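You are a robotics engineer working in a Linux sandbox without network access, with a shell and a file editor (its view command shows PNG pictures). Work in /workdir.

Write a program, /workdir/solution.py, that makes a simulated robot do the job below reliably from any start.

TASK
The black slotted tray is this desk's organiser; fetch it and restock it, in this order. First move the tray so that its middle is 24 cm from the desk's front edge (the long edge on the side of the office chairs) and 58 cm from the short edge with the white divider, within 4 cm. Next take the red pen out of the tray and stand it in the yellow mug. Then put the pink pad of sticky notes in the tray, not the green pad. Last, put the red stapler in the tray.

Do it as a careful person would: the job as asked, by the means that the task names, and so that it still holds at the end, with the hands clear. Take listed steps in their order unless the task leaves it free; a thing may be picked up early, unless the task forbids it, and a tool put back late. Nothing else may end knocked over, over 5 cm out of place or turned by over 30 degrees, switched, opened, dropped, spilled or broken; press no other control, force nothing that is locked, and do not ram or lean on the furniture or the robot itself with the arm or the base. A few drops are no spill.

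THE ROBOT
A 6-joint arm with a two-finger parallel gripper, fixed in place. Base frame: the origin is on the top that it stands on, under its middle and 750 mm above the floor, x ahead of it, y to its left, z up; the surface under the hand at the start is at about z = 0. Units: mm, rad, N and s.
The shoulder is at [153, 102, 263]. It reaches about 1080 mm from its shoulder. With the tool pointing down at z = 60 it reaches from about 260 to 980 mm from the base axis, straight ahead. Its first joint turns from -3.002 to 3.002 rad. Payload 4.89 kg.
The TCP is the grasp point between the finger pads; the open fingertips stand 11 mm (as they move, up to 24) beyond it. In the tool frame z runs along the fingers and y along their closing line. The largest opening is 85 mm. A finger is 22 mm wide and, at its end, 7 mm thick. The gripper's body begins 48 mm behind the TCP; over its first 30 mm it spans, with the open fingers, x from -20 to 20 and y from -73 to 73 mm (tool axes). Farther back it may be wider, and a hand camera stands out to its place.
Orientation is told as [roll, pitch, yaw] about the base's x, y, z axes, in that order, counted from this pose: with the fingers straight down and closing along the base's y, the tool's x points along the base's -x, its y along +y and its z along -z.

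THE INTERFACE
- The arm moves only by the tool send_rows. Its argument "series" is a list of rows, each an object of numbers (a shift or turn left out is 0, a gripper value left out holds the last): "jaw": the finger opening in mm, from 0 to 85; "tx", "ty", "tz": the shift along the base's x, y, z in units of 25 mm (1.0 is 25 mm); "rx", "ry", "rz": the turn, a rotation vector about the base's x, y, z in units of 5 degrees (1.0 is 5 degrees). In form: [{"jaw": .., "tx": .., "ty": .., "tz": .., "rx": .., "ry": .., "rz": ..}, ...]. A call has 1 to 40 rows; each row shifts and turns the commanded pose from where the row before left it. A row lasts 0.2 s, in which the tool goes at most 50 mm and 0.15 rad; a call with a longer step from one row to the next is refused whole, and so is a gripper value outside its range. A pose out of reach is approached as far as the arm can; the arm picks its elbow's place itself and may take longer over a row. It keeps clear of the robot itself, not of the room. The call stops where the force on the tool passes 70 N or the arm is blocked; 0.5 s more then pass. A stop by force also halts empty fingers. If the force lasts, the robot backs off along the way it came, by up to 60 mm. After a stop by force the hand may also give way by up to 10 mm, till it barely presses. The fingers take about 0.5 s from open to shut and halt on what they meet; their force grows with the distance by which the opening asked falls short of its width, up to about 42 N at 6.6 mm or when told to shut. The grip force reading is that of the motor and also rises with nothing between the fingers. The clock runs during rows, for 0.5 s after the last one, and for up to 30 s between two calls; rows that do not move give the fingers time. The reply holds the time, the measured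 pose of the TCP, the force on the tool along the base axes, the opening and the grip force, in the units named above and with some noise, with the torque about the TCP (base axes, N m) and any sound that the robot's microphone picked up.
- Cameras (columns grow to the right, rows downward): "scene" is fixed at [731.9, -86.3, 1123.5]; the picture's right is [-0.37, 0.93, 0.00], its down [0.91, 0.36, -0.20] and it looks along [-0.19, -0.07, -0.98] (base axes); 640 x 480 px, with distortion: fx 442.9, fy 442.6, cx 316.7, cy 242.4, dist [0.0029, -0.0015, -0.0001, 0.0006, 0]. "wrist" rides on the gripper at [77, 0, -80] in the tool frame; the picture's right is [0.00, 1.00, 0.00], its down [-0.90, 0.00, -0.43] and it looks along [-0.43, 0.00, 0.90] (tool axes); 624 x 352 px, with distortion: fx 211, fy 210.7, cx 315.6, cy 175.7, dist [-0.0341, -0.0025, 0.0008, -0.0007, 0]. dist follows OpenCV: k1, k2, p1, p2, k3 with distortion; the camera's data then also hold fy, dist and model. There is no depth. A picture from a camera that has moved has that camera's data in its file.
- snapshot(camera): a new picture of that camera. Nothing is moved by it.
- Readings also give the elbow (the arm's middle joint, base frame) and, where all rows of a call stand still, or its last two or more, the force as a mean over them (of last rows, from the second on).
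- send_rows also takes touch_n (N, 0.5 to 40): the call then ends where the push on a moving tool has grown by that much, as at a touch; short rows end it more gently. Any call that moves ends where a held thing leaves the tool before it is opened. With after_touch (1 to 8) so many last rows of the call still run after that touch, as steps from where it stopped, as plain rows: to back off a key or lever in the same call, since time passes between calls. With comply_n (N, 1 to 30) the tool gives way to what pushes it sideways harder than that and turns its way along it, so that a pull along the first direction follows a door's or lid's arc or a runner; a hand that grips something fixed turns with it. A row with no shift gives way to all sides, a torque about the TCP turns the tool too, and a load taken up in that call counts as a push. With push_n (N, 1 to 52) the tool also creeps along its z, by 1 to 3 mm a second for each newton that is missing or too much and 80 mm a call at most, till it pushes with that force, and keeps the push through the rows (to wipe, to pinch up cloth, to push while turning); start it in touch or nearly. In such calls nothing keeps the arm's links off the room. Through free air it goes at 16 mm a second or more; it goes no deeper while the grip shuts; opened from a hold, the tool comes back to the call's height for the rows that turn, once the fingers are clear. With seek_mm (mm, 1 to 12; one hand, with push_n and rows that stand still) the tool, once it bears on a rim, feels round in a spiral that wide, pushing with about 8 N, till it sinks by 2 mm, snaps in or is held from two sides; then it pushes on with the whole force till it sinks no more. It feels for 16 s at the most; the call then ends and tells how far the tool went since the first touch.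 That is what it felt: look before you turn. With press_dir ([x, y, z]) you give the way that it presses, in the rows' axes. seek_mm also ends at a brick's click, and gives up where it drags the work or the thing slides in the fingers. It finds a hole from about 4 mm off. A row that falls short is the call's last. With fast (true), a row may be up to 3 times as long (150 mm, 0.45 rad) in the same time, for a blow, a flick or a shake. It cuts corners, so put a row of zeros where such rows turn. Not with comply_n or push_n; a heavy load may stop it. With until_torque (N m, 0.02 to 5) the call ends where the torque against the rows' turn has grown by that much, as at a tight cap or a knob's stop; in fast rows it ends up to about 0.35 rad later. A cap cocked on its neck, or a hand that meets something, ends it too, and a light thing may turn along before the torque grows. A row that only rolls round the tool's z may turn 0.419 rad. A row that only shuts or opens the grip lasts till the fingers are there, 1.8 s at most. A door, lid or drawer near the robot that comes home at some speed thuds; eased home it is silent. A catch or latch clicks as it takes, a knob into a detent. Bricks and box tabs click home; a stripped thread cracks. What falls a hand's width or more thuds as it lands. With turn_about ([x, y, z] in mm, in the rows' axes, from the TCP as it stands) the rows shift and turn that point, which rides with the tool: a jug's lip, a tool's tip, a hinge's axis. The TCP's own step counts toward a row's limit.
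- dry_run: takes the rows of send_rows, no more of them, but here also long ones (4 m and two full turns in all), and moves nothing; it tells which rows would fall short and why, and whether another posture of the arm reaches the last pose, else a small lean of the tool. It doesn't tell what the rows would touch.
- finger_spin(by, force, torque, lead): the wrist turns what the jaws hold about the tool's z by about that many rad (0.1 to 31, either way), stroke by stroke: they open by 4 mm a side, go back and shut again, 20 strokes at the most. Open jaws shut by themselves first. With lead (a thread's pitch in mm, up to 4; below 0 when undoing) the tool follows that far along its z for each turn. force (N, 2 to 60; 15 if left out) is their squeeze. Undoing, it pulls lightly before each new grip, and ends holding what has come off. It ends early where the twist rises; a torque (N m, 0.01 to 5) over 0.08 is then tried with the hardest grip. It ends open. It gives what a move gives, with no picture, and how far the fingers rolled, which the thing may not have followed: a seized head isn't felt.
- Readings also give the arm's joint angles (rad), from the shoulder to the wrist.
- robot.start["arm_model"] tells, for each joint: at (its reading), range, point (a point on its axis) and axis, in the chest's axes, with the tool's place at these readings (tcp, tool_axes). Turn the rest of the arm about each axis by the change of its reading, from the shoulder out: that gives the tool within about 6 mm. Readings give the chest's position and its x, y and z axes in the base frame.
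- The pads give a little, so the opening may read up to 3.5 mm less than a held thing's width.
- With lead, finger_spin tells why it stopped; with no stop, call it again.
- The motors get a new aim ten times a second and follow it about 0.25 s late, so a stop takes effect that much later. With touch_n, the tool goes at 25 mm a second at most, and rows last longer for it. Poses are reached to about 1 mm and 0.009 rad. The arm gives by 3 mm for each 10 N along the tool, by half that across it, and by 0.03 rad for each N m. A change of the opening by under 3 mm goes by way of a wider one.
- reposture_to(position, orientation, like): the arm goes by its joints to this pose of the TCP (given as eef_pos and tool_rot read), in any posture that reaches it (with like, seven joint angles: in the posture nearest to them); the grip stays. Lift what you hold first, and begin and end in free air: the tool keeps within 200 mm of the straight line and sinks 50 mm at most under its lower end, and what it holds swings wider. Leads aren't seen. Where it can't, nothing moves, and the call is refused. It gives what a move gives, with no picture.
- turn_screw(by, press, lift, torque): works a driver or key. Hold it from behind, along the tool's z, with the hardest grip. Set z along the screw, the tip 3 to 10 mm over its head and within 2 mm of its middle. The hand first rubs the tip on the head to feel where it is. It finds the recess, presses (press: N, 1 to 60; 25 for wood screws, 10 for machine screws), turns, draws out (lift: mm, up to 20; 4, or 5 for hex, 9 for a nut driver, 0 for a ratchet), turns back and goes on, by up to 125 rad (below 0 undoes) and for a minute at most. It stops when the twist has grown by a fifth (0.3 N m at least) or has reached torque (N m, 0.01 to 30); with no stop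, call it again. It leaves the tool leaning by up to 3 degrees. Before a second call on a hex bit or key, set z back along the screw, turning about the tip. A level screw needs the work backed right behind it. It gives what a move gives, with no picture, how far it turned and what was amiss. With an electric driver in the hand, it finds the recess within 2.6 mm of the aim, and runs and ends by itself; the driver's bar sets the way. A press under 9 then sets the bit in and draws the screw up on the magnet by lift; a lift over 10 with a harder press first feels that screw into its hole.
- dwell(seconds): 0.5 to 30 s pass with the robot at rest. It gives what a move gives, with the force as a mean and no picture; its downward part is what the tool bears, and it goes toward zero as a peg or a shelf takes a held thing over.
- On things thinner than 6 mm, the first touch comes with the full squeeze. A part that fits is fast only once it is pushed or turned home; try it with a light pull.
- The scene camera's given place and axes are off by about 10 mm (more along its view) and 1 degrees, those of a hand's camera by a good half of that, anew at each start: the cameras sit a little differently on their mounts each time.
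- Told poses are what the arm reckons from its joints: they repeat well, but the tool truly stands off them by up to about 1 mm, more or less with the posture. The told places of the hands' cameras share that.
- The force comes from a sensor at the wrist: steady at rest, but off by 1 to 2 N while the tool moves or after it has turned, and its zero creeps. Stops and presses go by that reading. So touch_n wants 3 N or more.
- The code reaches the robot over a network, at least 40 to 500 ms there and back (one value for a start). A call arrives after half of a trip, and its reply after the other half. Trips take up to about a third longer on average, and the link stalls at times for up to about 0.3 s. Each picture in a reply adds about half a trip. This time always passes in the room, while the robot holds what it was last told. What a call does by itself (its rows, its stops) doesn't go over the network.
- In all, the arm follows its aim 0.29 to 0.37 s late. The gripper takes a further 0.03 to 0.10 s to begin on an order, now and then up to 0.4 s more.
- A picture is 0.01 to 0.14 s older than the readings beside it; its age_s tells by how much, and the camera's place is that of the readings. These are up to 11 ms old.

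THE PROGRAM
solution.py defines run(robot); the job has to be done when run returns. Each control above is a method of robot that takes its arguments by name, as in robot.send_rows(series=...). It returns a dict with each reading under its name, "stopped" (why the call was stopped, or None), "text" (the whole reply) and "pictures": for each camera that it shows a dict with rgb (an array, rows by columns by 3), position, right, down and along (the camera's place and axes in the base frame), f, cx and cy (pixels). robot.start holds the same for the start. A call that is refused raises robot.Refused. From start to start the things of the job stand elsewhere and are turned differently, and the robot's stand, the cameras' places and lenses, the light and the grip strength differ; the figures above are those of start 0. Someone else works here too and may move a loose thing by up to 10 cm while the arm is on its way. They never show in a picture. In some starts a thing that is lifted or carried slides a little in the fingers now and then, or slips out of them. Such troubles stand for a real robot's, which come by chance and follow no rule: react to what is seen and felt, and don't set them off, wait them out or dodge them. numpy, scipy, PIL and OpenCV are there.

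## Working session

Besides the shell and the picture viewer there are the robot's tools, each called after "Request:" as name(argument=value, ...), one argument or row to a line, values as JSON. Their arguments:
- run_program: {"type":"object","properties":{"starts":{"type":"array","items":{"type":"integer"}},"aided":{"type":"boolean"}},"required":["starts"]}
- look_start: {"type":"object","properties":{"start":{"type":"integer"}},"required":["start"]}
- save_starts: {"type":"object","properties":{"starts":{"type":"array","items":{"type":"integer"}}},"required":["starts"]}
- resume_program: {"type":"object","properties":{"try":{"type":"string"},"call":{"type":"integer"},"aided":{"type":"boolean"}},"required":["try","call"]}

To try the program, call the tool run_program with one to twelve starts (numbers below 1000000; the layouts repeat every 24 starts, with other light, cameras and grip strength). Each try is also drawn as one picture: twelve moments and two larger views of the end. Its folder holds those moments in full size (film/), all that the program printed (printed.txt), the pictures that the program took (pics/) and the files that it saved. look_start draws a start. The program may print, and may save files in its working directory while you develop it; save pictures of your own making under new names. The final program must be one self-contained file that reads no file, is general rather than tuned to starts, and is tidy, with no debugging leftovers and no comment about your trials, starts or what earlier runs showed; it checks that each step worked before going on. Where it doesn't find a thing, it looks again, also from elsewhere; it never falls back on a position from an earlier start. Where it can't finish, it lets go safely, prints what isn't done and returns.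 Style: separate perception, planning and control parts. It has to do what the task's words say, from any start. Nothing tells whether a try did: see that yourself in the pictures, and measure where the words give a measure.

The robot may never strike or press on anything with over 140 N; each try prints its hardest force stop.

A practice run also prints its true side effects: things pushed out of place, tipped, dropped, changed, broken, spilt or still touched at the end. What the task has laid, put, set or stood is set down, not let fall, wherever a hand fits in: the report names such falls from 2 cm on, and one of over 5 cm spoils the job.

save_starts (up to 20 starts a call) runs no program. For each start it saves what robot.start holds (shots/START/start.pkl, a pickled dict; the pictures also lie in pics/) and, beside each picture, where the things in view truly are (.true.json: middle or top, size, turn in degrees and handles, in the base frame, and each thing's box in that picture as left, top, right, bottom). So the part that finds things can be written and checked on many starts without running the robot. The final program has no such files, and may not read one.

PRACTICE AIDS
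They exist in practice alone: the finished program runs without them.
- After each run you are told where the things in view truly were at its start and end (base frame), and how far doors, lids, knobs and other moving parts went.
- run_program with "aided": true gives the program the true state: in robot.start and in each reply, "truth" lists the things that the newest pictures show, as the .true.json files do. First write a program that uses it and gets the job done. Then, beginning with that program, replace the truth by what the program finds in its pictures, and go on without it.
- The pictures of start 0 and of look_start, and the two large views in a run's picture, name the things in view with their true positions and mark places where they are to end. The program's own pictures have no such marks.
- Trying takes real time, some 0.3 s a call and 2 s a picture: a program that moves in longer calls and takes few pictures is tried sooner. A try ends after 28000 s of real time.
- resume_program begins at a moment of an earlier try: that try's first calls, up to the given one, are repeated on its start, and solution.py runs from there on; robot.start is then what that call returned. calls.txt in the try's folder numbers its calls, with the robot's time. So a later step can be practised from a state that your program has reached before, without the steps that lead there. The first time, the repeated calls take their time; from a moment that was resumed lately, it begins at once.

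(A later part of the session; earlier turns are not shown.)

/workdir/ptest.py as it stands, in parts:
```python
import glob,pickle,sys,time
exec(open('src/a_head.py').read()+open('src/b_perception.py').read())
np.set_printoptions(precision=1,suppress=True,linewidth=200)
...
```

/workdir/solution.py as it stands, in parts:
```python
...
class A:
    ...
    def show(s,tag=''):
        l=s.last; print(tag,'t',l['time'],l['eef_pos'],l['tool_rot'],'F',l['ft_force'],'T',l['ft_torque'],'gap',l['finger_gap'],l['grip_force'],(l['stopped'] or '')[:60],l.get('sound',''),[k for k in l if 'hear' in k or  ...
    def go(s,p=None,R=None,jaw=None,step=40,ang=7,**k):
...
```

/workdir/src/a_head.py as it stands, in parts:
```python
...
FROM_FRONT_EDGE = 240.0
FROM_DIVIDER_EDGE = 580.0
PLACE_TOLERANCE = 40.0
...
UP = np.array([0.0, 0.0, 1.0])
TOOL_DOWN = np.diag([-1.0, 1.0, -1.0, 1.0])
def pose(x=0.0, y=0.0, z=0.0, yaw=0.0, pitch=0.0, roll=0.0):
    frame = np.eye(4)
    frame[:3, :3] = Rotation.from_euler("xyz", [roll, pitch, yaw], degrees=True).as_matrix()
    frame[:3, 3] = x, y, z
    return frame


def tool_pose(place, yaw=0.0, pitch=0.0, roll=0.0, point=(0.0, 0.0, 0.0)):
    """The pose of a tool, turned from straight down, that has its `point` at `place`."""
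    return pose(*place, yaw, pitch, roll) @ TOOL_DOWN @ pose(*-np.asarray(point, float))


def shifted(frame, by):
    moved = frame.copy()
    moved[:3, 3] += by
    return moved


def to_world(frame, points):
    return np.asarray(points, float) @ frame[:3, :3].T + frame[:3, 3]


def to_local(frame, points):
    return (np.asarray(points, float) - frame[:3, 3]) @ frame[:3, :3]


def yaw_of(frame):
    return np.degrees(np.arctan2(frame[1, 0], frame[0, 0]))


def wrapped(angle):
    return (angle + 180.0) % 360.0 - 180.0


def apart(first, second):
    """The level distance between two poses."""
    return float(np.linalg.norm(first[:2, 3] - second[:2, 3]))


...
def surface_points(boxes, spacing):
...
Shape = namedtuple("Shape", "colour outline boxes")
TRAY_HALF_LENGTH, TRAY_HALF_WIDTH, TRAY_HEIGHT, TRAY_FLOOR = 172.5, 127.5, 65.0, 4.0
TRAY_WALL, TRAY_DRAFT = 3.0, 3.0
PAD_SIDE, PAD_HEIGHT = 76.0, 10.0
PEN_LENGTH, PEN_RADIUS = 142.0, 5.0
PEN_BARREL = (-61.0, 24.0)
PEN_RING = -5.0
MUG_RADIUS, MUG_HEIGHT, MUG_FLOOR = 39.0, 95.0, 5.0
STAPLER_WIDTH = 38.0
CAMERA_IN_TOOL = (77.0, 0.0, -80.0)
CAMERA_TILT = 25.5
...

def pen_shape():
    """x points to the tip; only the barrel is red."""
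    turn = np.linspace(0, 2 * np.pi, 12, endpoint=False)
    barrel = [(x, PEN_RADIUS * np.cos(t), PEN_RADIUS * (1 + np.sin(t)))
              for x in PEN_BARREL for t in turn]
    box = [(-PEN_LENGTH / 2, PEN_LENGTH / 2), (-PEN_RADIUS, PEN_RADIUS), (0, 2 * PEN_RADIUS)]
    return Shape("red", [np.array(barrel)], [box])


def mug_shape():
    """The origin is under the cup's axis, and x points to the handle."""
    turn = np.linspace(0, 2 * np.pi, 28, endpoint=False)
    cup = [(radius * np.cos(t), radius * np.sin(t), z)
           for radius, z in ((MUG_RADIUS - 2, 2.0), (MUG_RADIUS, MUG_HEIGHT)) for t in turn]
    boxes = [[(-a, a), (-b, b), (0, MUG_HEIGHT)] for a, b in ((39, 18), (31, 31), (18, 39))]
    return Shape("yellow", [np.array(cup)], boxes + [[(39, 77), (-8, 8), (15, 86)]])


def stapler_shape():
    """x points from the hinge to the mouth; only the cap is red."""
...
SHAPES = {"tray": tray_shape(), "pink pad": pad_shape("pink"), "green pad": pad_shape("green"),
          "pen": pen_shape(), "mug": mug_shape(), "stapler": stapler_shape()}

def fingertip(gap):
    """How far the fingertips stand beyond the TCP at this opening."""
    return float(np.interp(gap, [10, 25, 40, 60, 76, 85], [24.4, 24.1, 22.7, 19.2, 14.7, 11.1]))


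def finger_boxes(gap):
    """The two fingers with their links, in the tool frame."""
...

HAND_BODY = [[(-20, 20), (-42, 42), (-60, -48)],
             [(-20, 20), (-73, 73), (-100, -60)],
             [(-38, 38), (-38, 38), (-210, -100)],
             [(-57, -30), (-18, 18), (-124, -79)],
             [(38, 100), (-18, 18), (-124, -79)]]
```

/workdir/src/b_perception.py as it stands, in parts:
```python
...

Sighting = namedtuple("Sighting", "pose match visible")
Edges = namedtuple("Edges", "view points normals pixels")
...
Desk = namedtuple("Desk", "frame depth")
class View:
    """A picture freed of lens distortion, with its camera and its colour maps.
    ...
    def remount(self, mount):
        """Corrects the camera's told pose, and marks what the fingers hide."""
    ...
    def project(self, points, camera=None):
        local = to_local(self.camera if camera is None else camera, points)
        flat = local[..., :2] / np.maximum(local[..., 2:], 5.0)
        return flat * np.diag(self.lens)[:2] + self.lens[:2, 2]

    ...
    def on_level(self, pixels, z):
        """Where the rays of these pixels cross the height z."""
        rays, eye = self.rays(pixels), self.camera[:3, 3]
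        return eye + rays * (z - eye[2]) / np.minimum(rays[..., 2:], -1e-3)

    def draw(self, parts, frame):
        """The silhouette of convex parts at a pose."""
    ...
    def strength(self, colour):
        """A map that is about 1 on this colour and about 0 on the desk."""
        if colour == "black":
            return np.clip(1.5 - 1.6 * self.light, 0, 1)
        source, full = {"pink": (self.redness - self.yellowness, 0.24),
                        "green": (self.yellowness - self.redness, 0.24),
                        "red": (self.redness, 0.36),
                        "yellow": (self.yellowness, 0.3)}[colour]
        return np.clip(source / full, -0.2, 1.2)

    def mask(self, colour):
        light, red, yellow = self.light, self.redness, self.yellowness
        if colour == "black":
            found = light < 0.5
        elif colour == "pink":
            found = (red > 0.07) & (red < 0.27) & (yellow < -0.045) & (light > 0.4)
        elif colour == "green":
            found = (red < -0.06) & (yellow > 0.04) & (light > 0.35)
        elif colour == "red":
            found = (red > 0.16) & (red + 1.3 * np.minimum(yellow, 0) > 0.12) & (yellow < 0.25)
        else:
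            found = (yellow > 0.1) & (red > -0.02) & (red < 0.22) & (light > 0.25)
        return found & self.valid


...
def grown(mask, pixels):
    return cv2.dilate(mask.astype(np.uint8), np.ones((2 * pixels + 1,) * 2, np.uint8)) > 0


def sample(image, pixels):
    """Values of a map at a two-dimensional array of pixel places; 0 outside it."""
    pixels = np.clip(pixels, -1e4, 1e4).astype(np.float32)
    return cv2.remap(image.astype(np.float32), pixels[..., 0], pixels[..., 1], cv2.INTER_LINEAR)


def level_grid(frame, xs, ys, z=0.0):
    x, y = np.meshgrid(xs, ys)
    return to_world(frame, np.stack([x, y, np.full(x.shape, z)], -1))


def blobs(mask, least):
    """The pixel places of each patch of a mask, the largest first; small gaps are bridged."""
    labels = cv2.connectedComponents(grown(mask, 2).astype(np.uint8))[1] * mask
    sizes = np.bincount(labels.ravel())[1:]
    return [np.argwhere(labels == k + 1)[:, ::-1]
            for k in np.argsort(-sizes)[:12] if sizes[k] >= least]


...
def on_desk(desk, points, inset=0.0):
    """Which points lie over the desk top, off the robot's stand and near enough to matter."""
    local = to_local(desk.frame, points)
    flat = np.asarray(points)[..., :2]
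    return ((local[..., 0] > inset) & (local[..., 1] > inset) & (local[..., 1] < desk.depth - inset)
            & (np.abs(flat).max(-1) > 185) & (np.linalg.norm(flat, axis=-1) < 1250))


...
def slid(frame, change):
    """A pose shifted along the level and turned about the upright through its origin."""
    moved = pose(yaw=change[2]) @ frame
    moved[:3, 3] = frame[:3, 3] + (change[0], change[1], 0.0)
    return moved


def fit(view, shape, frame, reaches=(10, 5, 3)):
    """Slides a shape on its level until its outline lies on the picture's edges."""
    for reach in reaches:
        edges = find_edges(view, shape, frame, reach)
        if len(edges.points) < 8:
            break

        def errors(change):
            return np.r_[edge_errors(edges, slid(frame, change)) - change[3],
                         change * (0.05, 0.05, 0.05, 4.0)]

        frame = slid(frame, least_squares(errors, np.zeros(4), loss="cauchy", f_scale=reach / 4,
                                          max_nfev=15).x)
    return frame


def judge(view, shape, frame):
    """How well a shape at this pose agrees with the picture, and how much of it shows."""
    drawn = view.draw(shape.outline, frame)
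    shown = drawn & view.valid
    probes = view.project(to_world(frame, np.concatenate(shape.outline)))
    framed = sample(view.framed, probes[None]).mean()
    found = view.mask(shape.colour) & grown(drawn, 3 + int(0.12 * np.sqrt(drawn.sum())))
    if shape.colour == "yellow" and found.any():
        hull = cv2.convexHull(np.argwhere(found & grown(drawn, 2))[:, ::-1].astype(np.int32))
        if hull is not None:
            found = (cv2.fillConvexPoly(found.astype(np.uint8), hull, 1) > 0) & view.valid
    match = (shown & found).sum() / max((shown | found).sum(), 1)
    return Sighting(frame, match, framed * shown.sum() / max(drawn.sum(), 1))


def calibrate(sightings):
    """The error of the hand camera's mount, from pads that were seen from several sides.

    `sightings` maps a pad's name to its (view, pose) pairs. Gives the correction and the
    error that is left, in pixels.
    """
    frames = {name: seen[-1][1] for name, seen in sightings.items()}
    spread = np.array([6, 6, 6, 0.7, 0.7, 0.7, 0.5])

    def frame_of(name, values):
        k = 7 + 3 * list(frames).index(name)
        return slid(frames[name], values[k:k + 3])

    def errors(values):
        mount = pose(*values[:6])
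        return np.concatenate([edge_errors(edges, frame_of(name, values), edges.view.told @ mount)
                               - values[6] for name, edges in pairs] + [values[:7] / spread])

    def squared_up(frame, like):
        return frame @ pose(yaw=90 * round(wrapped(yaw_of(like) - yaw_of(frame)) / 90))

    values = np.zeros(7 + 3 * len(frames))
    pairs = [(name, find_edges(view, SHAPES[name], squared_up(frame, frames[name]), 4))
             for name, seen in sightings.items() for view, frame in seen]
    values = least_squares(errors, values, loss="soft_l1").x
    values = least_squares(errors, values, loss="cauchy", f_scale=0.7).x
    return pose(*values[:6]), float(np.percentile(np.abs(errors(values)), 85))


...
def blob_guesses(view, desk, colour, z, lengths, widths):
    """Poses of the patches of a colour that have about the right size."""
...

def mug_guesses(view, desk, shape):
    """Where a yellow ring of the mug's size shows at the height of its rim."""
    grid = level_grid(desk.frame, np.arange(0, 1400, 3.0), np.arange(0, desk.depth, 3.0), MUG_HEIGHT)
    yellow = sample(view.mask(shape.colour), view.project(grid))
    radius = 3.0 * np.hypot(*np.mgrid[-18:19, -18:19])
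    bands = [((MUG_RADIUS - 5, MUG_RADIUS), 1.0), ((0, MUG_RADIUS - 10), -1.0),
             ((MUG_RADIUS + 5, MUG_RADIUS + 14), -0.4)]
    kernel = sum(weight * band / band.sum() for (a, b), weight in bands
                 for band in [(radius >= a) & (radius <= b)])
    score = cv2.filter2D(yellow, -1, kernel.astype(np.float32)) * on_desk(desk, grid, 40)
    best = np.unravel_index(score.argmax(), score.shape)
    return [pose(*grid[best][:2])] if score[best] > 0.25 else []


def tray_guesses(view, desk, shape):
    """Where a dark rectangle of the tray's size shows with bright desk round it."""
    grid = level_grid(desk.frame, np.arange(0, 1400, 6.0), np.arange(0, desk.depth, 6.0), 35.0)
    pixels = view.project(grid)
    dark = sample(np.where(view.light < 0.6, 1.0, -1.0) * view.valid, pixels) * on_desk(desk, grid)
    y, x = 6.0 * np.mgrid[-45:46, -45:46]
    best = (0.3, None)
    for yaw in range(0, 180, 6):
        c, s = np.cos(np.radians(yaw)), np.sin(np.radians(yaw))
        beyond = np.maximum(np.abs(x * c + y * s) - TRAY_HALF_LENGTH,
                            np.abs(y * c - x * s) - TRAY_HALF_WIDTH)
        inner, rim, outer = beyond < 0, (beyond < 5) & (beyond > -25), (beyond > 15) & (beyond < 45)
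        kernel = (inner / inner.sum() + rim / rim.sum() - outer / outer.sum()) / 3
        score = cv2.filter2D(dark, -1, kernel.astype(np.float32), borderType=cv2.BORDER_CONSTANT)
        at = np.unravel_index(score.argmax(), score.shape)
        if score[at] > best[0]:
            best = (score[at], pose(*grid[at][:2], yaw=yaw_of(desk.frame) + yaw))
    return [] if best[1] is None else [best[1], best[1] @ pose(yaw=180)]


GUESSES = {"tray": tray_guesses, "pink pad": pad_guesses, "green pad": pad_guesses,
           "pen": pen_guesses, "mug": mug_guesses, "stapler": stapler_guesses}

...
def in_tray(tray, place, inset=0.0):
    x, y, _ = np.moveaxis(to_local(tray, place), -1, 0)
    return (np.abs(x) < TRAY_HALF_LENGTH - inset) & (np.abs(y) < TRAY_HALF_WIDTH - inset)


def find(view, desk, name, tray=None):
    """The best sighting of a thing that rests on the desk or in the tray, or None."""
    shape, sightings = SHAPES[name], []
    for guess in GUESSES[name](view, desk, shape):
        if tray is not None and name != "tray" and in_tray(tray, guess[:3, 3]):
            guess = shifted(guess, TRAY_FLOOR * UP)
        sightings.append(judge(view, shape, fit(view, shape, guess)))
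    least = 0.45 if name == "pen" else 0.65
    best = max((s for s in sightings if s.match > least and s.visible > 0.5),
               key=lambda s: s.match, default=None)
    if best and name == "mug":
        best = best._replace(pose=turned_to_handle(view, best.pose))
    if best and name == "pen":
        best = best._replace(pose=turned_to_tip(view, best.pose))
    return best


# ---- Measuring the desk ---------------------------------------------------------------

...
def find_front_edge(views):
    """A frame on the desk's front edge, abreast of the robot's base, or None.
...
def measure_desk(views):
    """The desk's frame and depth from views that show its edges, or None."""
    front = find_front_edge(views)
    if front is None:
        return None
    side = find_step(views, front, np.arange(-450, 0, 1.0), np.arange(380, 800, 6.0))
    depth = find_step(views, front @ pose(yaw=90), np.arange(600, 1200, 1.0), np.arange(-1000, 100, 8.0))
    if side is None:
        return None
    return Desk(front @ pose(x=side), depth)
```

View /workdir/tmp/a.png

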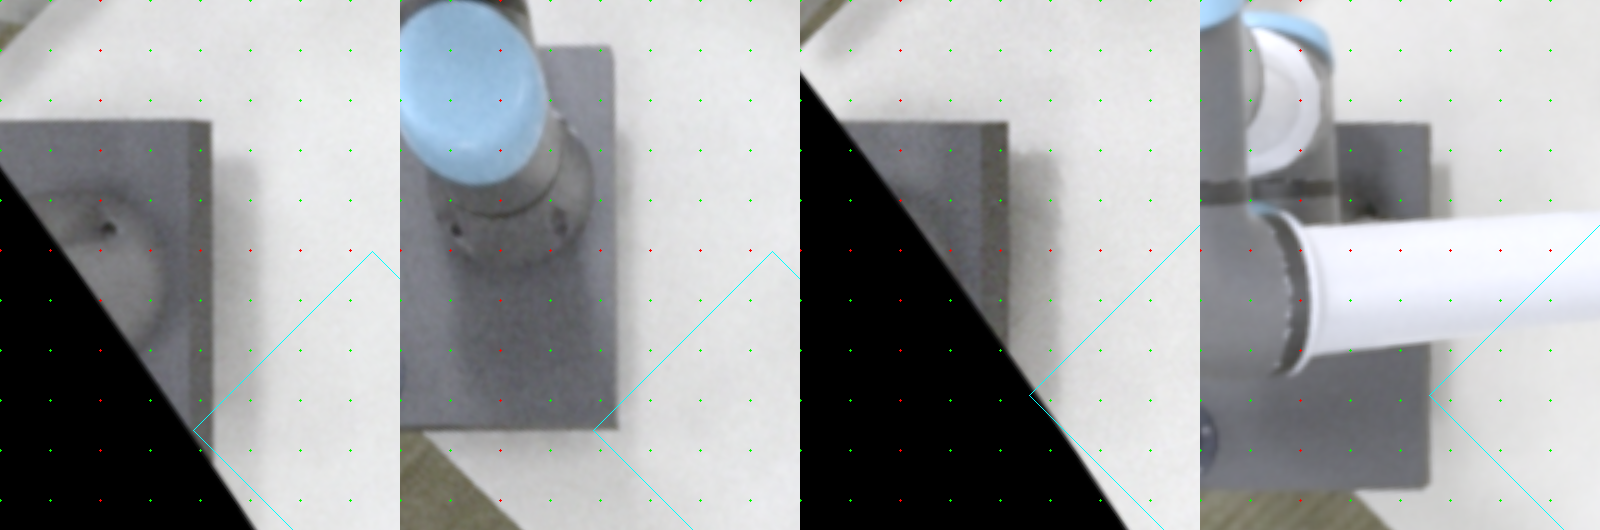

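```bash
cd /workdir; python3 - <<'E'
import re
s=open('src/a_head.py').read()
s=s.replace("PEN_BARREL = (-61.0, 24.0)\nPEN_RING = -5.0\n","PEN_BARREL = (-62.5, 19.5)\n").replace("= 39.0, 95.0, 5.0","= 41.0, 95.0, 5.0")
s=s.replace('''def pen_shape():
    """x points to the tip; only the barrel is red."""''','''def pen_shape(colour, ends):
    """x points to the tip; the colour shows between `ends`."""''').replace("for x in PEN_BARREL for t","for x in ends for t").replace('Shape("red", [np.array(barrel)]','Shape(colour, [np.array(barrel)]')
s=s.replace('''"pen": pen_shape(), "mug": mug_shape(), "stapler": stapler_shape()}''','''"mug": mug_shape(), "stapler": stapler_shape(), "pen": pen_shape("red", PEN_BARREL),
          "black pen": pen_shape("black", (-64, 62))}''')
s=s.replace("((39, 18), (31, 31), (18, 39))","((41, 17), (32, 32), (17, 41))").replace("MUG_RADIUS - 2, 2.0","MUG_RADIUS - 3, 2.0")
s=s.replace("HAND_BODY =","ROBOT_STAND = [(-190, 113), (-212, 132), (0, 38)]\nHAND_BODY =")
open('src/a_head.py','w').write(s)
s=open('src/b_perception.py').read()
i=s.index('def mug_guesses'); j=s.index('def tray_guesses')
s=s[:i]+'''def mug_guesses(view, desk, shape):
    """Slides the cup's outer wall over each large yellow patch until it covers the most."""
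    yellow, guesses = view.mask(shape.colour), []
    evidence = np.pad((2.0 * yellow - 1) * view.valid, 40).astype(np.float32)
    for pixels in blobs(yellow, 40)[:2]:
        place = view.on_level(pixels.mean(0), 30.0)
        for _ in range(4 * int(on_desk(desk, place))):
            wall = coloured_part(view, shape, pose(*place[:2]))
            x, y, w, h = cv2.boundingRect(wall.astype(np.uint8))
            if wall.any():
                score = cv2.matchTemplate(evidence[y:y + h + 80, x:x + w + 80],
                                          wall[y:y + h, x:x + w].astype(np.float32), cv2.TM_CCORR)
                middle = view.project((place[0], place[1], MUG_HEIGHT * 0.7))
                place = view.on_level(middle + cv2.minMaxLoc(score)[3] - 40, MUG_HEIGHT * 0.7)
        if on_desk(desk, place):
            guesses.append(pose(*place[:2]))
    return guesses


'''+s[j:]
i=s.index('def judge'); j=s.index('def calibrate')
s=s[:i]+'''def mug_mouth(view, mug):
    cup = SHAPES["mug"].outline[0]
    return view.draw([cup[cup[:, 2] == MUG_HEIGHT] * (0.97, 0.97, 1)], mug)


def coloured_part(view, shape, frame):
    """Where a shape at this pose shows its colour; the mug is white inside."""
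    drawn = view.draw(shape.outline, frame)
    return drawn & ~mug_mouth(view, frame) if shape is SHAPES["mug"] else drawn


def judge(view, shape, frame):
    """How well a shape at this pose agrees with the picture, and how much of it shows."""
    drawn = coloured_part(view, shape, frame)
    shown = drawn & view.valid
    probes = view.project(to_world(frame, np.concatenate(shape.outline)))
    framed = sample(view.framed, probes[None]).mean()
    found = view.mask(shape.colour) & grown(drawn, 3 + int(0.1 * np.sqrt(drawn.sum())))
    match = (shown & found).sum() / max((shown | found).sum(), 1)
    return Sighting(frame, match, framed * shown.sum() / max(drawn.sum(), 1),
                    np.linalg.norm(frame[:3, 3] - view.camera[:3, 3]))


'''+s[j:]
s=s.replace('"pose match visible"','"pose match visible distance"').replace("(self.yellowness, 0.3)","(self.yellowness, 0.5)")
s=s.replace("(yellow > 0.1) & (red > -0.02) & (red < 0.22) & (light > 0.25)","(yellow > 0.3) & (red > -0.02) & (red < 0.22) & (light > 0.15)")
s=s.replace('''    flat = np.asarray(points)[..., :2]
    return ((local[..., 0] > inset) & (local[..., 1] > inset) & (local[..., 1] < desk.depth - inset)
            & (np.abs(flat).max(-1) > 185) & (np.linalg.norm(flat, axis=-1) < 1250))''','''    flat, (low, high) = np.asarray(points)[..., :2], np.transpose(ROBOT_STAND[:2])
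    return ((local[..., 0] > inset) & (local[..., 1] > inset) & (local[..., 1] < desk.depth - inset)
            & ((flat < low) | (flat > high)).any(-1) & (np.linalg.norm(flat, axis=-1) < 1300))''')
s=s.replace('''def mug_guesses''','''def black_pen_guesses(view, desk, shape):
    return list(blob_guesses(view, desk, shape.colour, 5, (95, 165), (3, 25)))


def mug_guesses''')
s=s.replace('''"pen": pen_guesses, "mug": mug_guesses, "stapler": stapler_guesses}''','''"mug": mug_guesses, "stapler": stapler_guesses, "pen": pen_guesses,
           "black pen": black_pen_guesses}''')
s=s.replace("def find(view, desk, name, tray=None):","def find(view, desk, name, tray=None, visible=0.5):").replace("s.visible > 0.5","s.visible > visible")
s=s.replace('''least = 0.45 if name == "pen" else 0.65''','''least = 0.45 if name in ("pen", "black pen", "mug") else 0.6''')
s=s.replace("reaches=(10, 5, 3)","reaches=(14, 7, 3)")
s=s.replace('''# ---- Measuring the desk''','''def confirm(view, name, frame):
    """The refined sighting of a thing close by, or None if it isn't where it was."""
    seen = judge(view, SHAPES[name], fit(view, SHAPES[name], frame, (10, 4)))
    return seen if seen.match > 0.6 and apart(seen.pose, frame) < 9 else None


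def pen_shows_in_mug(view, mug):
    red = view.mask("red") & mug_mouth(view, mug)
    pixel = np.linalg.norm(to_world(mug, MUG_HEIGHT * UP) - view.camera[:3, 3]) / view.lens[0, 0]
    return red.sum() * pixel ** 2 > 80


def pen_in_hand(view, held):
    """The pen's pose in the tool frame, from where its barrel's ends show, or None.

    Between the fingers it can only slide lengthwise and pivot about the grip.
    """
    along = np.arange(-130, 130, 0.5)
    strip = view.project(level_grid(view.tool @ held, along, np.arange(-6, 6.1, 1.0), PEN_RADIUS))
    red = (sample(view.redness, strip) > 0.2).sum(0) >= 3
    runs, count = ndimage.label(ndimage.binary_closing(red, np.ones(21)))
    if count == 0:
        return None
    run = np.flatnonzero(runs == np.bincount(runs)[1:].argmax() + 1)
    ends = strip[len(strip) // 2, run[[0, -1]]]
    grip = pose(0, 0, fingertip(2 * PEN_RADIUS) - PEN_RADIUS)

    def slipped(change):
        return grip @ pose(pitch=change[1]) @ np.linalg.inv(grip) @ held @ pose(x=change[0])

    def errors(change):
        barrel = to_world(view.tool @ slipped(change), [(x, 0, PEN_RADIUS) for x in PEN_BARREL])
        return np.r_[(view.project(barrel) - ends)[:, 1], change * (0.1, 0.2)]

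    result = least_squares(errors, np.zeros(2))
    return slipped(result.x) if np.abs(result.x).max() < 35 else None


# ---- Measuring the desk''')
s=s.replace('''    if side is None:
        return None
    return Desk''','''    if side is None or depth is None:
        return None
    return Desk''').replace("np.arange(-1000, 100, 8.0)","np.arange(-1000, -300, 8.0)")
s+='''

class World:
    """What is known of the desk and of the things on it."""

    def __init__(self, desk):
        self.desk = desk
        self.seen = {}
        self.pen_in_mug = False

    def __getitem__(self, name):
        return self.seen[name].pose

    def get(self, name):
        return self[name] if name in self.seen else None

    def expect(self, name, frame):
        """Notes where a thing should be, until it is seen again."""
        self.seen[name] = Sighting(frame, 0.0, 0.0, np.inf)

    def find(self, view, name, visible=0.5):
        return find(view, self.desk, name, self.get("tray"), visible)

    def notice(self, view, names):
        """Takes in those things that show clearly, if they are nearer than before or moved."""
        for name in names:
            new, old = self.find(view, name, 0.85), self.seen.get(name)
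            if new and (old is None or new.distance < old.distance or new.match > 0.7
                        and apart(new.pose, old.pose) > 5 + 0.04 * new.distance):
                self.seen[name] = new

    def room(self):
        """The divider, the partition behind the desk and the robot's stand."""
        frame, depth = self.desk
        return [(frame, [(-60, 0), (100, depth), (0, 300)]),
                (frame, [(-500, 2000), (depth, depth + 100), (0, 900)]), (np.eye(4), ROBOT_STAND)]

    def obstacles(self, *without):
        """The room and the things, as (pose, box) pairs."""
        found = [(seen.pose, box) for name, seen in self.seen.items() if name not in without
                 for box in SHAPES[name].boxes]
        if self.pen_in_mug and "mug" in self.seen:
            found.append((self["mug"], [(-60, 60), (-60, 60), (MUG_HEIGHT, 150)]))
        return found + self.room()
'''
open('src/b_perception.py','w').write(s)
E
cat > src/c_planning.py <<'E'


# ======================================================================================
# Planning
# ======================================================================================

# `held` is the thing's pose in the tool frame; `hover` is where the hand looks at it from.
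Grip = namedtuple("Grip", "tool hover held opening width")

# How to grip each thing: the opening before and the width in the grip, the height of the
# fingertips over what it rests on, and whether that height is felt for.
GripStyle = namedtuple("GripStyle", "opening width tip_height feel")
GRIP_STYLES = {"tray": GripStyle(34.0, TRAY_WALL, 27.0, False),
               "pen": GripStyle(30.0, 2 * PEN_RADIUS, 0.5, True),
               "pink pad": GripStyle(85.0, PAD_SIDE, 0.7, True),
               "stapler": GripStyle(62.0, STAPLER_WIDTH, 2.5, False)}

TRAVEL_HEIGHT = 165.0
PEN_LEAN = 14.0


class Kinematics:
    """Closed-form inverse kinematics for the elbow-up posture in which the arm starts."""

    def __init__(self, start):
        model = start["arm_model"]
        point, axis = np.array(model["point"]), np.array(model["axis"])
        self.pivot = point[0] + start["chest position"]
        self.upper = np.linalg.norm(np.cross(point[3] - point[1], axis[1]))
        self.fore = np.linalg.norm(np.cross(point[4] - point[3], axis[1]))
        self.offset = (point[6] - point[0]) @ axis[1]
        self.wrist = abs((point[6] - point[5]) @ axis[5])
        self.hand = abs((model["tcp"] - point[5]) @ axis[6])
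        self.limits = np.degrees(np.delete(model["range"], 2, axis=0)) + (4, -4)
        self.limits[2] += (7, 2)

    def bearing(self, place):
        return np.degrees(np.arctan2(place[1] - self.pivot[1], place[0] - self.pivot[0]))

    def solve(self, tool):
        """The joint angles and the centres of the joints' housings, or None if out of reach."""
        centre = tool[:3, 3] - self.hand * tool[:3, 2] - self.pivot
        radius = np.hypot(*centre[:2])
        if radius < self.offset + 60:
            return None
        turn = np.arctan2(centre[1], centre[0]) - np.arcsin(self.offset / radius)
        out = np.array([np.cos(turn), np.sin(turn), 0.0])
        side = np.array([-out[1], out[0], 0.0])
        bend = np.cross(side, tool[:3, 2])
        if np.linalg.norm(bend) < 0.35:
            return None
        bend /= np.linalg.norm(bend)
        knuckle = centre + self.wrist * bend
        r, z = knuckle @ out, knuckle[2]
        cosine = (r * r + z * z - self.upper ** 2 - self.fore ** 2) / (2 * self.upper * self.fore)
        if abs(cosine) > 1:
            return None
        elbow = np.arccos(cosine)
        lift = np.arctan2(r, z) - np.arctan2(self.fore * np.sin(elbow), self.upper + self.fore * cosine)
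        joints = np.degrees([turn, lift, elbow, lift + elbow - np.arctan2(bend[2], -bend @ out),
                             np.arccos(side @ tool[:3, 2]),
                             np.arctan2(-bend @ tool[:3, 1], bend @ tool[:3, 0])])
        if (joints < self.limits[:, 0]).any() or (joints > self.limits[:, 1]).any():
            return None
        housings = [150 * side, knuckle, knuckle - self.offset * side, centre]
        return joints, self.pivot + np.array(housings)

    def heading_and_tilt(self, tool):
        """A tool's turn as a yaw within the last joint's range and a tilt (rotation vector)."""
        axis = np.cross(-UP, tool[:3, 2])
        size = np.linalg.norm(axis)
        tilt = axis / max(size, 1e-9) * np.arctan2(size, -tool[2, 2])
        yaw = yaw_of(Rotation.from_rotvec(-tilt).as_matrix() @ (tool @ TOOL_DOWN)[:3, :3])
        centre = tool[:3, 3] - self.hand * tool[:3, 2]
        radius = max(np.hypot(*(centre - self.pivot)[:2]), self.offset)
        turn = self.bearing(centre) - np.degrees(np.arcsin(self.offset / radius))
        return turn + wrapped(yaw - turn), tilt

    def glide(self, start, end, step, turn_step=7.5):
        """Poses along a straight move that starts and ends gently, without its start."""
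        (yaw0, tilt0), (yaw1, tilt1) = map(self.heading_and_tilt, (start, end))
        shift = end[:3, 3] - start[:3, 3]
        turn = abs(yaw1 - yaw0) + np.degrees(np.linalg.norm(tilt1 - tilt0))
        count = int(np.ceil(1.5 * max(np.linalg.norm(shift) / step, turn / turn_step, 0.1)))
        poses = []
        for t in np.arange(1, count + 1) / count:
            share = t * t * (3 - 2 * t)
            frame = shifted(np.eye(4), start[:3, 3] + share * shift)
            frame[:3, :3] = Rotation.from_rotvec(tilt0 + share * (tilt1 - tilt0)).as_matrix()
            poses.append(frame @ pose(yaw=yaw0 + share * (yaw1 - yaw0)) @ TOOL_DOWN)
        return poses


@lru_cache(maxsize=None)
def hand_points(gap):
    return np.concatenate([surface_points(finger_boxes(gap), 6), surface_points(HAND_BODY, 13)])


@lru_cache(maxsize=None)
def thing_points(name):
    floor = [[(-TRAY_HALF_LENGTH, TRAY_HALF_LENGTH), (-TRAY_HALF_WIDTH, TRAY_HALF_WIDTH), (0, 0)]]
    return surface_points(SHAPES[name].boxes + floor, 14) if name == "tray" else surface_points(
        SHAPES[name].boxes, 7)


def clearance(points, obstacles, enough=40.0):
    """The least distance from the points to the obstacles, up to `enough`."""
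    least = enough
    for frame, box in obstacles:
        low, high = np.transpose(box)
        near = to_local(frame, points[points[:, 2] < frame[2, 3] + high[2] + least])
        beyond = np.maximum(low - near, near - high)
        beyond = beyond[(beyond[:, 0] < least) & (beyond[:, 1] < least)]
        if len(beyond):
            least = min(least, np.linalg.norm(np.maximum(beyond, 0), axis=1).min())
    return least


def lowest(tool, points):
    return to_world(tool, points)[:, 2].min()


def at_height(tool, points, z):
    """The pose shifted up or down so that the lowest of its points is at z."""
    return shifted(tool, (z - lowest(tool, points)) * UP)


def cheapest(options, assess):
    """The best of (cost, ...) options; `assess` gives (further cost, result) or None."""
    best, result = np.inf, None
    for cost, *option in sorted(options, key=lambda option: option[0]):
        if cost >= best:
            break
        assessed = assess(*option)
        if assessed is not None and cost + assessed[0] < best:
            best, result = cost + assessed[0], assessed[1]
    return result


def both_ways(*values):
    return [0] + [sign * value for value in values for sign in (1, -1)]


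def grip_options(name):
    """(cost, x, y, yaw, pitch, roll) of possible grips, in the thing's frame."""
    product = itertools.product
    if name == "tray":
        return [(abs(x) / 12, x, side * (TRAY_HALF_WIDTH - 3.5), yaw, 0,
                 -side * TRAY_DRAFT * np.cos(np.radians(yaw)))
                for x, side, yaw in product(both_ways(20, 40), (-1, 1), (0, 180))]
    if name == "pen":
        return [(cost + abs(pitch) / 8 + abs(roll) / 8, x, 0, yaw, pitch, roll)
                for (cost, x, yaw), pitch, roll in product(
                    ((0, -44, 0), (1.5, -36, 0), (5, 42, 180)), (0, -10, -20, -30, 8),
                    both_ways(10, 20, 30))]
    if name == "pink pad":
        return [(abs(x) / 12 + abs(pitch) / 6, x, 0, yaw, pitch, 0)
                for x, yaw, pitch in product(both_ways(12, 24), range(0, 360, 90),
                                             both_ways(8, 16, 24, 32))]
    return [((x / 18) ** 2 + abs(pitch) / 10 + abs(roll) / 2, x, 0, yaw, pitch, roll)
            for x, yaw, pitch, roll in product(both_ways(10, 20, 30, 40), (0, 180),
                                               both_ways(6, 12, 18, 24, 30, 36), both_ways(3, 6, 10, 15))]


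class Planner:
    """Chooses poses and ways that the arm reaches and that keep clear of what is known."""

    def __init__(self, kinematics, world):
        self.kinematics, self.world = kinematics, world

    def strain(self, *tools):
        """How awkward these poses are for the arm; infinite if it can't take one safely."""
        worst = 0.0
        for tool in tools:
            solved = self.kinematics.solve(tool)
            if solved is None or clearance(solved[1], self.world.room(), 80) < 70:
                return np.inf
            joints = solved[0]
            worst = max(worst, (joints[5] / 130) ** 2 + max(0, 25 - joints[2], joints[2] - 156) / 12)
        return worst

    def way_is_clear(self, waypoints, points, obstacles, margin):
        poses = [p for a, b in zip(waypoints, waypoints[1:]) for p in self.kinematics.glide(a, b, 24, 12)]
        swept = np.concatenate([to_world(p, points) for p in poses])
        return clearance(swept, obstacles, margin) >= margin and np.isfinite(self.strain(*poses))

    def raised(self, tool, points, height):
        """The pose lifted to a height, and drawn in if it would be out of reach there."""
        high = at_height(tool, points, max(height, lowest(tool, points)))
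        inward = -pose(yaw=self.kinematics.bearing(tool[:3, 3]))[:3, 0]
        drawn_in = (shifted(high, inward * by) for by in (0, 15, 30, 50, 80))
        return next((p for p in drawn_in if np.isfinite(self.strain(p))), high)

    def travel(self, start, goal, points):
        """Waypoints that lead over the things to a goal in free air."""
        obstacles = self.world.obstacles()
        if (apart(start, goal) < 150 and min(lowest(start, points), lowest(goal, points)) > 70
                and self.way_is_clear([start, goal], points, obstacles, 12)):
            return [goal]
        over = [self.raised(p, points, TRAVEL_HEIGHT) for p in (start, goal)]
        if not self.way_is_clear(over, points, obstacles, 12):
            bearing = self.kinematics.bearing((start[:3, 3] + goal[:3, 3]) / 2)
            over.insert(1, tool_pose(to_world(pose(yaw=bearing), (560, 0, 330)), bearing))
        return over + [goal]

    def viewpoint(self, name, frame, turn=0):
        """A pose from which the hand camera sees a thing clear of the fingers, or None."""
        distance, slant = {"tray": (420, 0), "mug": (300, 32)}.get(name, (270, 8))
        bearing = self.kinematics.bearing(frame[:3, 3])
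        if name == "tray":
            headings = [(cost, yaw_of(frame) + turn + by) for cost, by in ((0, 90), (0, -90), (4, 0), (4, 180))]
        else:
            headings = [(abs(by) / 40, bearing + turn + by) for by in both_ways(40, 80, 120)]

        def assess(heading, slant):
            eye = to_world(pose(*frame[:2, 3], 20, heading, -slant), distance * UP)
            tool = tool_pose(eye, heading, CAMERA_TILT - slant - 11, point=CAMERA_IN_TOOL)
            free = clearance(to_world(tool, hand_points(85)), self.world.obstacles()) > 25
            return (self.strain(tool), tool) if free and lowest(tool, hand_points(85)) > 75 else None

        return cheapest([(cost + more / 10, heading, slant + more)
                         for cost, heading in headings for more in (0, 12, 24, 36)], assess)

    def grip(self, name, frame):
        """The best grip on a thing at this pose, or None."""
        style, obstacles = GRIP_STYLES[name], self.world.obstacles(name)
        tip = (0, 0, fingertip(style.width) - 4)

        def assess(opening, x, y, yaw, pitch, roll):
            def tool_with(roll):
                local = tool_pose((x, y, 0), yaw, pitch, roll, tip)
                return frame @ at_height(local, hand_points(style.width), style.tip_height)

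            tool = tool_with(roll)
            hover = tool @ (pose(60, 0, -200) if name == "tray" else pose(z=-105))
            cost = self.strain(tool, hover, shifted(tool, 80 * UP), shifted(tool, -6 * UP))
            if not np.isfinite(cost):
                return None
            hand = to_world(tool, np.concatenate([hand_points(opening), hand_points(style.width)]))
            room = clearance(np.concatenate([hand + z * UP for z in (-3, 20, 45)]), obstacles, 12)
            body = to_world(tool, surface_points(HAND_BODY, 10))
            if room < 1.5 or clearance(body, [(frame, box) for box in SHAPES[name].boxes]) < 3:
                return None
            if name == "tray":
                cost += to_local(self.world.desk.frame, tool[:3, 3])[1] / 50
            held = np.linalg.inv(tool if name == "tray" else tool_with(0)) @ frame
            return cost + (12 - room) ** 2 / 20, Grip(tool, hover, held, opening, style.width)

        openings = {style.opening: 0, min(style.opening, style.width + 10): 1.5}
        return cheapest([(cost + more, opening, *option) for cost, *option in grip_options(name)
                         for opening, more in openings.items()], assess)

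    def tray_mark(self):
        return self.world.desk.frame @ pose(FROM_DIVIDER_EDGE, FROM_FRONT_EDGE)

    def tray_contents(self):
        tray = self.world["tray"]
        return [name for name, seen in self.world.seen.items() if in_tray(tray, seen.pose[:3, 3])]

    def tray_spot(self, grip, ignoring=()):
        """The pose nearest to the mark where the tray fits, turned a little if need be."""
        obstacles = self.world.obstacles(*self.tray_contents(), *ignoring)
        mark = pose(*self.tray_mark()[:2, 3], yaw=yaw_of(self.world["tray"]))

        def assess(*change):
            spot = slid(mark, change)
            tool = spot @ np.linalg.inv(grip.held)
            room = clearance(to_world(spot, thing_points("tray")), obstacles, 12)
            if room < 5 or clearance(to_world(tool, hand_points(grip.opening)), obstacles) < 5:
                return None
            return ((12 - room) / 2, spot) if np.isfinite(self.strain(tool)) else None

        shifts = [(0, 0)] + [(r * np.cos(t), r * np.sin(t)) for r in (6, 12, 18, 24)
                             for t in np.radians(range(0, 360, 45))]
        return cheapest([((x * x + y * y) / 130 + (turn / 14) ** 2, x, y, turn)
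                         for x, y in shifts for turn in both_ways(5, 10, 15, 20, 25)], assess)

    def spot_among(self, name, grip, options):
        """The cheapest of (cost, pose) options where a held thing can be set down and let go."""
        obstacles = self.world.obstacles(name)

        def assess(spot):
            tool = spot @ np.linalg.inv(grip.held)
            room = clearance(to_world(spot, thing_points(name)), obstacles, 22)
            if room < 7:
                return None
            hand = to_world(tool, hand_points(grip.opening))
            room = min(room, clearance(np.concatenate([hand, hand + 30 * UP]), obstacles, 22))
            return (self.strain(tool) + (22 - room) / 4, spot) if room > 6 else None

        return cheapest(options, assess)

    def spot_in_tray(self, name, grip):
        """The pad goes towards the closed end, the stapler across the open one."""
        tray = self.world["tray"]
        best_x, square = (-70, 90) if name == "pink pad" else (80, 180)
        options = [(abs(x - best_x) / 30 + abs(y) / 30 + ((yaw - 90) % square > 0) + (yaw % 90 > 0),
                    tray @ pose(x, y, TRAY_FLOOR, yaw)) for x in range(-100, 111, 15)
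                   for y in both_ways(25, 50, 70) for yaw in range(0, 360, 30)]
        return self.spot_among(name, grip, options)

    def spot_aside(self, name, grip):
        """A free place on the desk, away from the tray and from its mark."""
        desk, here, mark = self.world.desk, self.world[name], self.tray_mark()
        places = [slid(here, (x, y, 0)) for x in range(-300, 301, 50) for y in range(-300, 301, 50)]
        return self.spot_among(name, grip, [
            (apart(spot, here) / 60, spot) for spot in places if apart(spot, mark) > 300
            and on_desk(desk, spot[:3, 3], 90) and not in_tray(self.world["tray"], spot[:3, 3])])

    def carry(self, name, grip, spot):
        """The lowest clear way for a gripped thing to above its spot, as waypoints, or None."""
        to_tool = np.linalg.inv(grip.held)
        start, goal, here = grip.tool, spot @ to_tool, self.world[name]
        points = np.concatenate([hand_points(grip.width), to_world(grip.held, thing_points(name))])
        if name == "tray":
            obstacles = self.world.obstacles(*self.tray_contents())
            middle = shifted(start, (goal[:3, 3] - start[:3, 3]) / 2)
            detours = [[shifted(middle, (x, y, 0))] for x in both_ways(60, 120, 180)
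                       for y in both_ways(60, 120, 180)]
            routes = [[]] + sorted(detours, key=lambda via: apart(via[0], start) + apart(via[0], goal))
        else:
            obstacles, tray = self.world.obstacles(name), self.world["tray"]
            _, y, _ = to_local(tray, here[:3, 3])

            def before_tray(like, out, y):
                place = to_world(tray, (TRAY_HALF_LENGTH + out, y, 0))
                return pose(*place, yaw_of(like)) @ to_tool

            routes = [[]] + [[before_tray(spot, out, 0)] for out in (60, 110, 160)]
            routes += [[before_tray(here, out, y + side * np.sign(y)), before_tray(spot, out, 0)]
                       for side in (0, 40) for out in (70, 120)]
        load = to_world(grip.held, thing_points(name))
        for height in (14, 24, 34, 50, 80, 115, TRAVEL_HEIGHT):
            ends = [at_height(p, load, height) for p in (start, goal)]
            margin = min(clearance(to_world(p, points), obstacles, 12) for p in ends) - 1
            for route in routes:
                way = [ends[0]] + [at_height(p, load, height) for p in route] + [ends[1]]
                if self.way_is_clear(way, points, obstacles, max(margin, 5)):
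                    return way
        return None

    def pen_drop(self, held, mug):
        """The tool pose that stands a held pen on the mug's floor, leaning to the rim, or None."""
        ends = to_world(held, [(x * PEN_LENGTH / 2, 0, PEN_RADIUS) for x in (-1, 1)])
        foot, head = sorted(ends, key=lambda end: end[0])
        pitch = np.degrees(np.arctan2(head[0] - foot[0], foot[2] - head[2]))
        obstacles = self.world.obstacles("pen")
        hand = hand_points(GRIP_STYLES["pen"].opening)

        def assess(heading, lean):
            ahead = MUG_RADIUS - 15 - (MUG_HEIGHT - MUG_FLOOR) * np.tan(np.radians(lean))
            place = to_world(pose(*mug[:2, 3], MUG_FLOOR, heading), (ahead, 0, 0))
            tool = tool_pose(place, heading, pitch - lean, point=foot)
            cost = self.strain(tool, shifted(tool, 120 * UP))
            if not np.isfinite(cost):
                return None
            room = clearance(to_world(tool, hand), obstacles, 10)
            twist = abs(self.kinematics.solve(tool)[0][4] - 90)
            return (cost + (10 - room) / 3 + twist / 60, tool) if room > 3 else None

        along_desk = yaw_of(self.world.desk.frame) + 180
        return cheapest([(abs(by) / 40 + abs(more) / 3, along_desk + by, PEN_LEAN + more)
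                         for by in both_ways(15, 30, 45, 60, 90) for more in both_ways(4, 8)], assess)
E
cat > src/d_control.py <<'E'


# ======================================================================================
# Control
# ======================================================================================

class Setback(Exception):
    """An action didn't work out; it may after a fresh look."""


class Arm:
    """Moves the tool along poses, works the fingers and takes pictures."""

    def __init__(self, robot, kinematics):
        self.robot, self.kinematics = robot, kinematics
        self.reading = robot.start
        self.mount = np.eye(4)
        self.white = {}

    @property
    def tool(self):
        return tool_pose(self.reading["eef_pos"], *np.degrees(self.reading["tool_rot"])[::-1])

    @property
    def gap(self):
        return float(np.clip(self.reading["finger_gap"], 0, 85))

    def look(self, camera="wrist"):
        picture = self.robot.snapshot(camera=camera)["pictures"][camera]
        hand = (self.tool, self.gap, self.mount) if camera == "wrist" else ()
        view = View(picture, self.white.get(camera), *hand)
        self.white[camera] = view.white
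        return view

    def rows(self, poses):
        rows = []
        for a, b in zip([self.tool] + poses, poses):
            turn = Rotation.from_matrix(b[:3, :3] @ a[:3, :3].T).as_rotvec(degrees=True)
            values = np.r_[(b[:3, 3] - a[:3, 3]) / 25, turn / 5].tolist()
            rows.append(dict(zip(("tx", "ty", "tz", "rx", "ry", "rz"), values)))
        return rows

    def send(self, rows, **options):
        """Runs rows and tells why they were stopped, if they were."""
        for first in range(0, len(rows), 40):
            try:
                self.reading = self.robot.send_rows(series=rows[first:first + 40], **options)
            except self.robot.Refused as refusal:
                raise Setback(f"a move was refused: {refusal}") from refusal
            if self.reading["stopped"]:
                return self.reading["stopped"]
        return None

    def move(self, *waypoints, step=45.0, jaw=None):
        """Goes through free air from waypoint to waypoint, by at most `step` a row."""
        for goal in waypoints:
            if np.allclose(goal, self.tool, atol=(0.01, 0.01, 0.01, 0.8)) and jaw is None:
                continue
            rows = self.rows(self.kinematics.glide(self.tool, goal, step))
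            if jaw is not None:
                rows[0]["jaw"], jaw = float(jaw), None
            stopped = self.send(rows)
            if stopped or np.linalg.norm(goal[:3, 3] - self.tool[:3, 3]) > 8:
                raise Setback(f"a move ended early ({stopped or 'it fell short'})")

    def rise(self, by):
        self.send([{"tz": float(by) / 25}])

    def lower(self, z, force=4.0):
        """Sinks slowly to a height of the TCP; tells whether a touch ended that."""
        depth = self.tool[2, 3] - z
        count = max(int(np.ceil(depth / 3)), 1)
        return bool(self.send([{"tz": float(-depth / count / 25)}] * count, touch_n=force))

    def touch_down(self, z, beyond, force=4.0):
        """Sinks until a touch that is expected at z; tells how far above z that came.

        An early stop is tried once more, as the force reading wavers while the tool moves.
        """
        if self.lower(z - beyond, force) and self.tool[2, 3] > z + 2.5:
            self.lower(z - beyond, force)
        return self.tool[2, 3] - z

    def fingers(self, *openings):
        """Takes the fingers through these openings and lets them settle."""
        self.send([{"jaw": float(np.clip(jaw, 0, 85))} for jaw in openings] + [{}])
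E
cat > src/e_job.py <<'E'


# ======================================================================================
# The job
# ======================================================================================

ATTEMPTS = 6
BYSTANDERS = ("pink pad", "green pad", "stapler", "black pen", "mug")

# Places of the hand camera (x, y, z, heading, pitch), counted from the desk's front edge
# abreast of the robot: two that show the divider and the back, two that show the rest.
OVERVIEWS = ((240, 500, 480, 80, 25), (340, 560, 420, 105, 18),
             (680, 330, 470, 0, 20), (780, 280, 440, -90, 15))

# Places of the TCP round a pad (heading, ahead, to the left, height) that bring the pad
# into different parts of the picture.
CALIBRATION_VIEWS = ((-80, 0, 130, 130), (-80, 60, -130, 130), (0, 0, 0, 115),
                     (70, 70, 140, 170), (70, -10, -140, 170))


class Job:
    """Does the steps in their order and checks each with a fresh look."""

    def __init__(self, robot):
        self.kinematics = Kinematics(robot.start)
        self.arm = Arm(robot, self.kinematics)
        self.world = World(None)
        self.planner = Planner(self.kinematics, self.world)
        self.load = None
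        self.fallen = set()
        self.steps = {
            "move the tray to its place": (self.tray_is_placed, self.move_tray),
            "stand the red pen in the mug": (self.pen_is_stood, self.stand_pen),
            "put the pink pad in the tray": (lambda: self.is_stocked("pink pad"),
                                             lambda: self.stock("pink pad")),
            "put the stapler in the tray": (lambda: self.is_stocked("stapler"),
                                            lambda: self.stock("stapler"))}
        self.done = set()

    # ---- Course of the job

    def run(self):
        """Goes through the steps until one pass finds that all of them hold."""
        self.survey()
        for _ in range(4):
            if not any([self.see_to(step) for step in self.steps]):
                return

    def see_to(self, step):
        """Works at a step until it is seen to hold; tells whether there was anything to do."""
        holds, act = self.steps[step]
        self.done.discard(step)
        for attempt in range(ATTEMPTS + 1):
            try:
                if holds():
                    self.done.add(step)
                    return attempt > 0
                if attempt < ATTEMPTS:
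                    act()
            except Setback as setback:
                print(f"Trying to {step}: {setback}.")
                self.let_go()
        raise Setback(f"could not {step}")

    def let_go(self):
        """Sets down whatever the hand still holds, opens it and lifts it clear."""
        arm = self.arm
        if self.load:
            name, grip = self.load
            if self.holding():
                drop = lowest(arm.tool, self.hand())
                arm.touch_down(arm.tool[2, 3] - drop, 3)
            else:
                self.fallen.add(name)
            last = arm.tool @ grip.held
            self.world.expect(name, pose(*last[:2, 3], yaw=yaw_of(last)))
            arm.fingers(grip.opening)
            self.load = None
        for _ in range(2):
            try:
                return arm.move(self.planner.raised(arm.tool, self.hand(), TRAVEL_HEIGHT), step=25)
            except Setback as setback:
                print(f"Lifting the hand: {setback}.")

    # ---- Looking

    def hand(self):
        """Points of the hand and of what it holds, in the tool frame."""
        if self.load is None:
            return hand_points(round(self.arm.gap))
        name, grip = self.load
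        return np.concatenate([hand_points(grip.width), to_world(grip.held, thing_points(name))])

    def look_from(self, tool):
        way = self.planner.travel(self.arm.tool, tool, self.hand())
        self.arm.move(*way[:-1])
        self.arm.move(way[-1], jaw=85 if self.load is None and self.arm.gap < 80 else None)
        return self.arm.look()

    def overviews(self, turn):
        """Views of the whole desk from high up; each `turn` gives other ones."""
        for x, y, z, heading, pitch in OVERVIEWS:
            yield self.look_from(self.front @ tool_pose(
                (x + 40 * turn, y - 30 * turn, z), heading + 20 * turn, pitch, point=CAMERA_IN_TOOL))

    def survey(self):
        """Calibrates the hand camera, measures the desk and finds the things on it."""
        arm, world = self.arm, self.world
        self.front = self.rough_front_edge()
        world.desk = Desk(self.front @ pose(x=-200), 850.0)
        views = []
        for turn in range(3):
            for view in self.overviews(turn):
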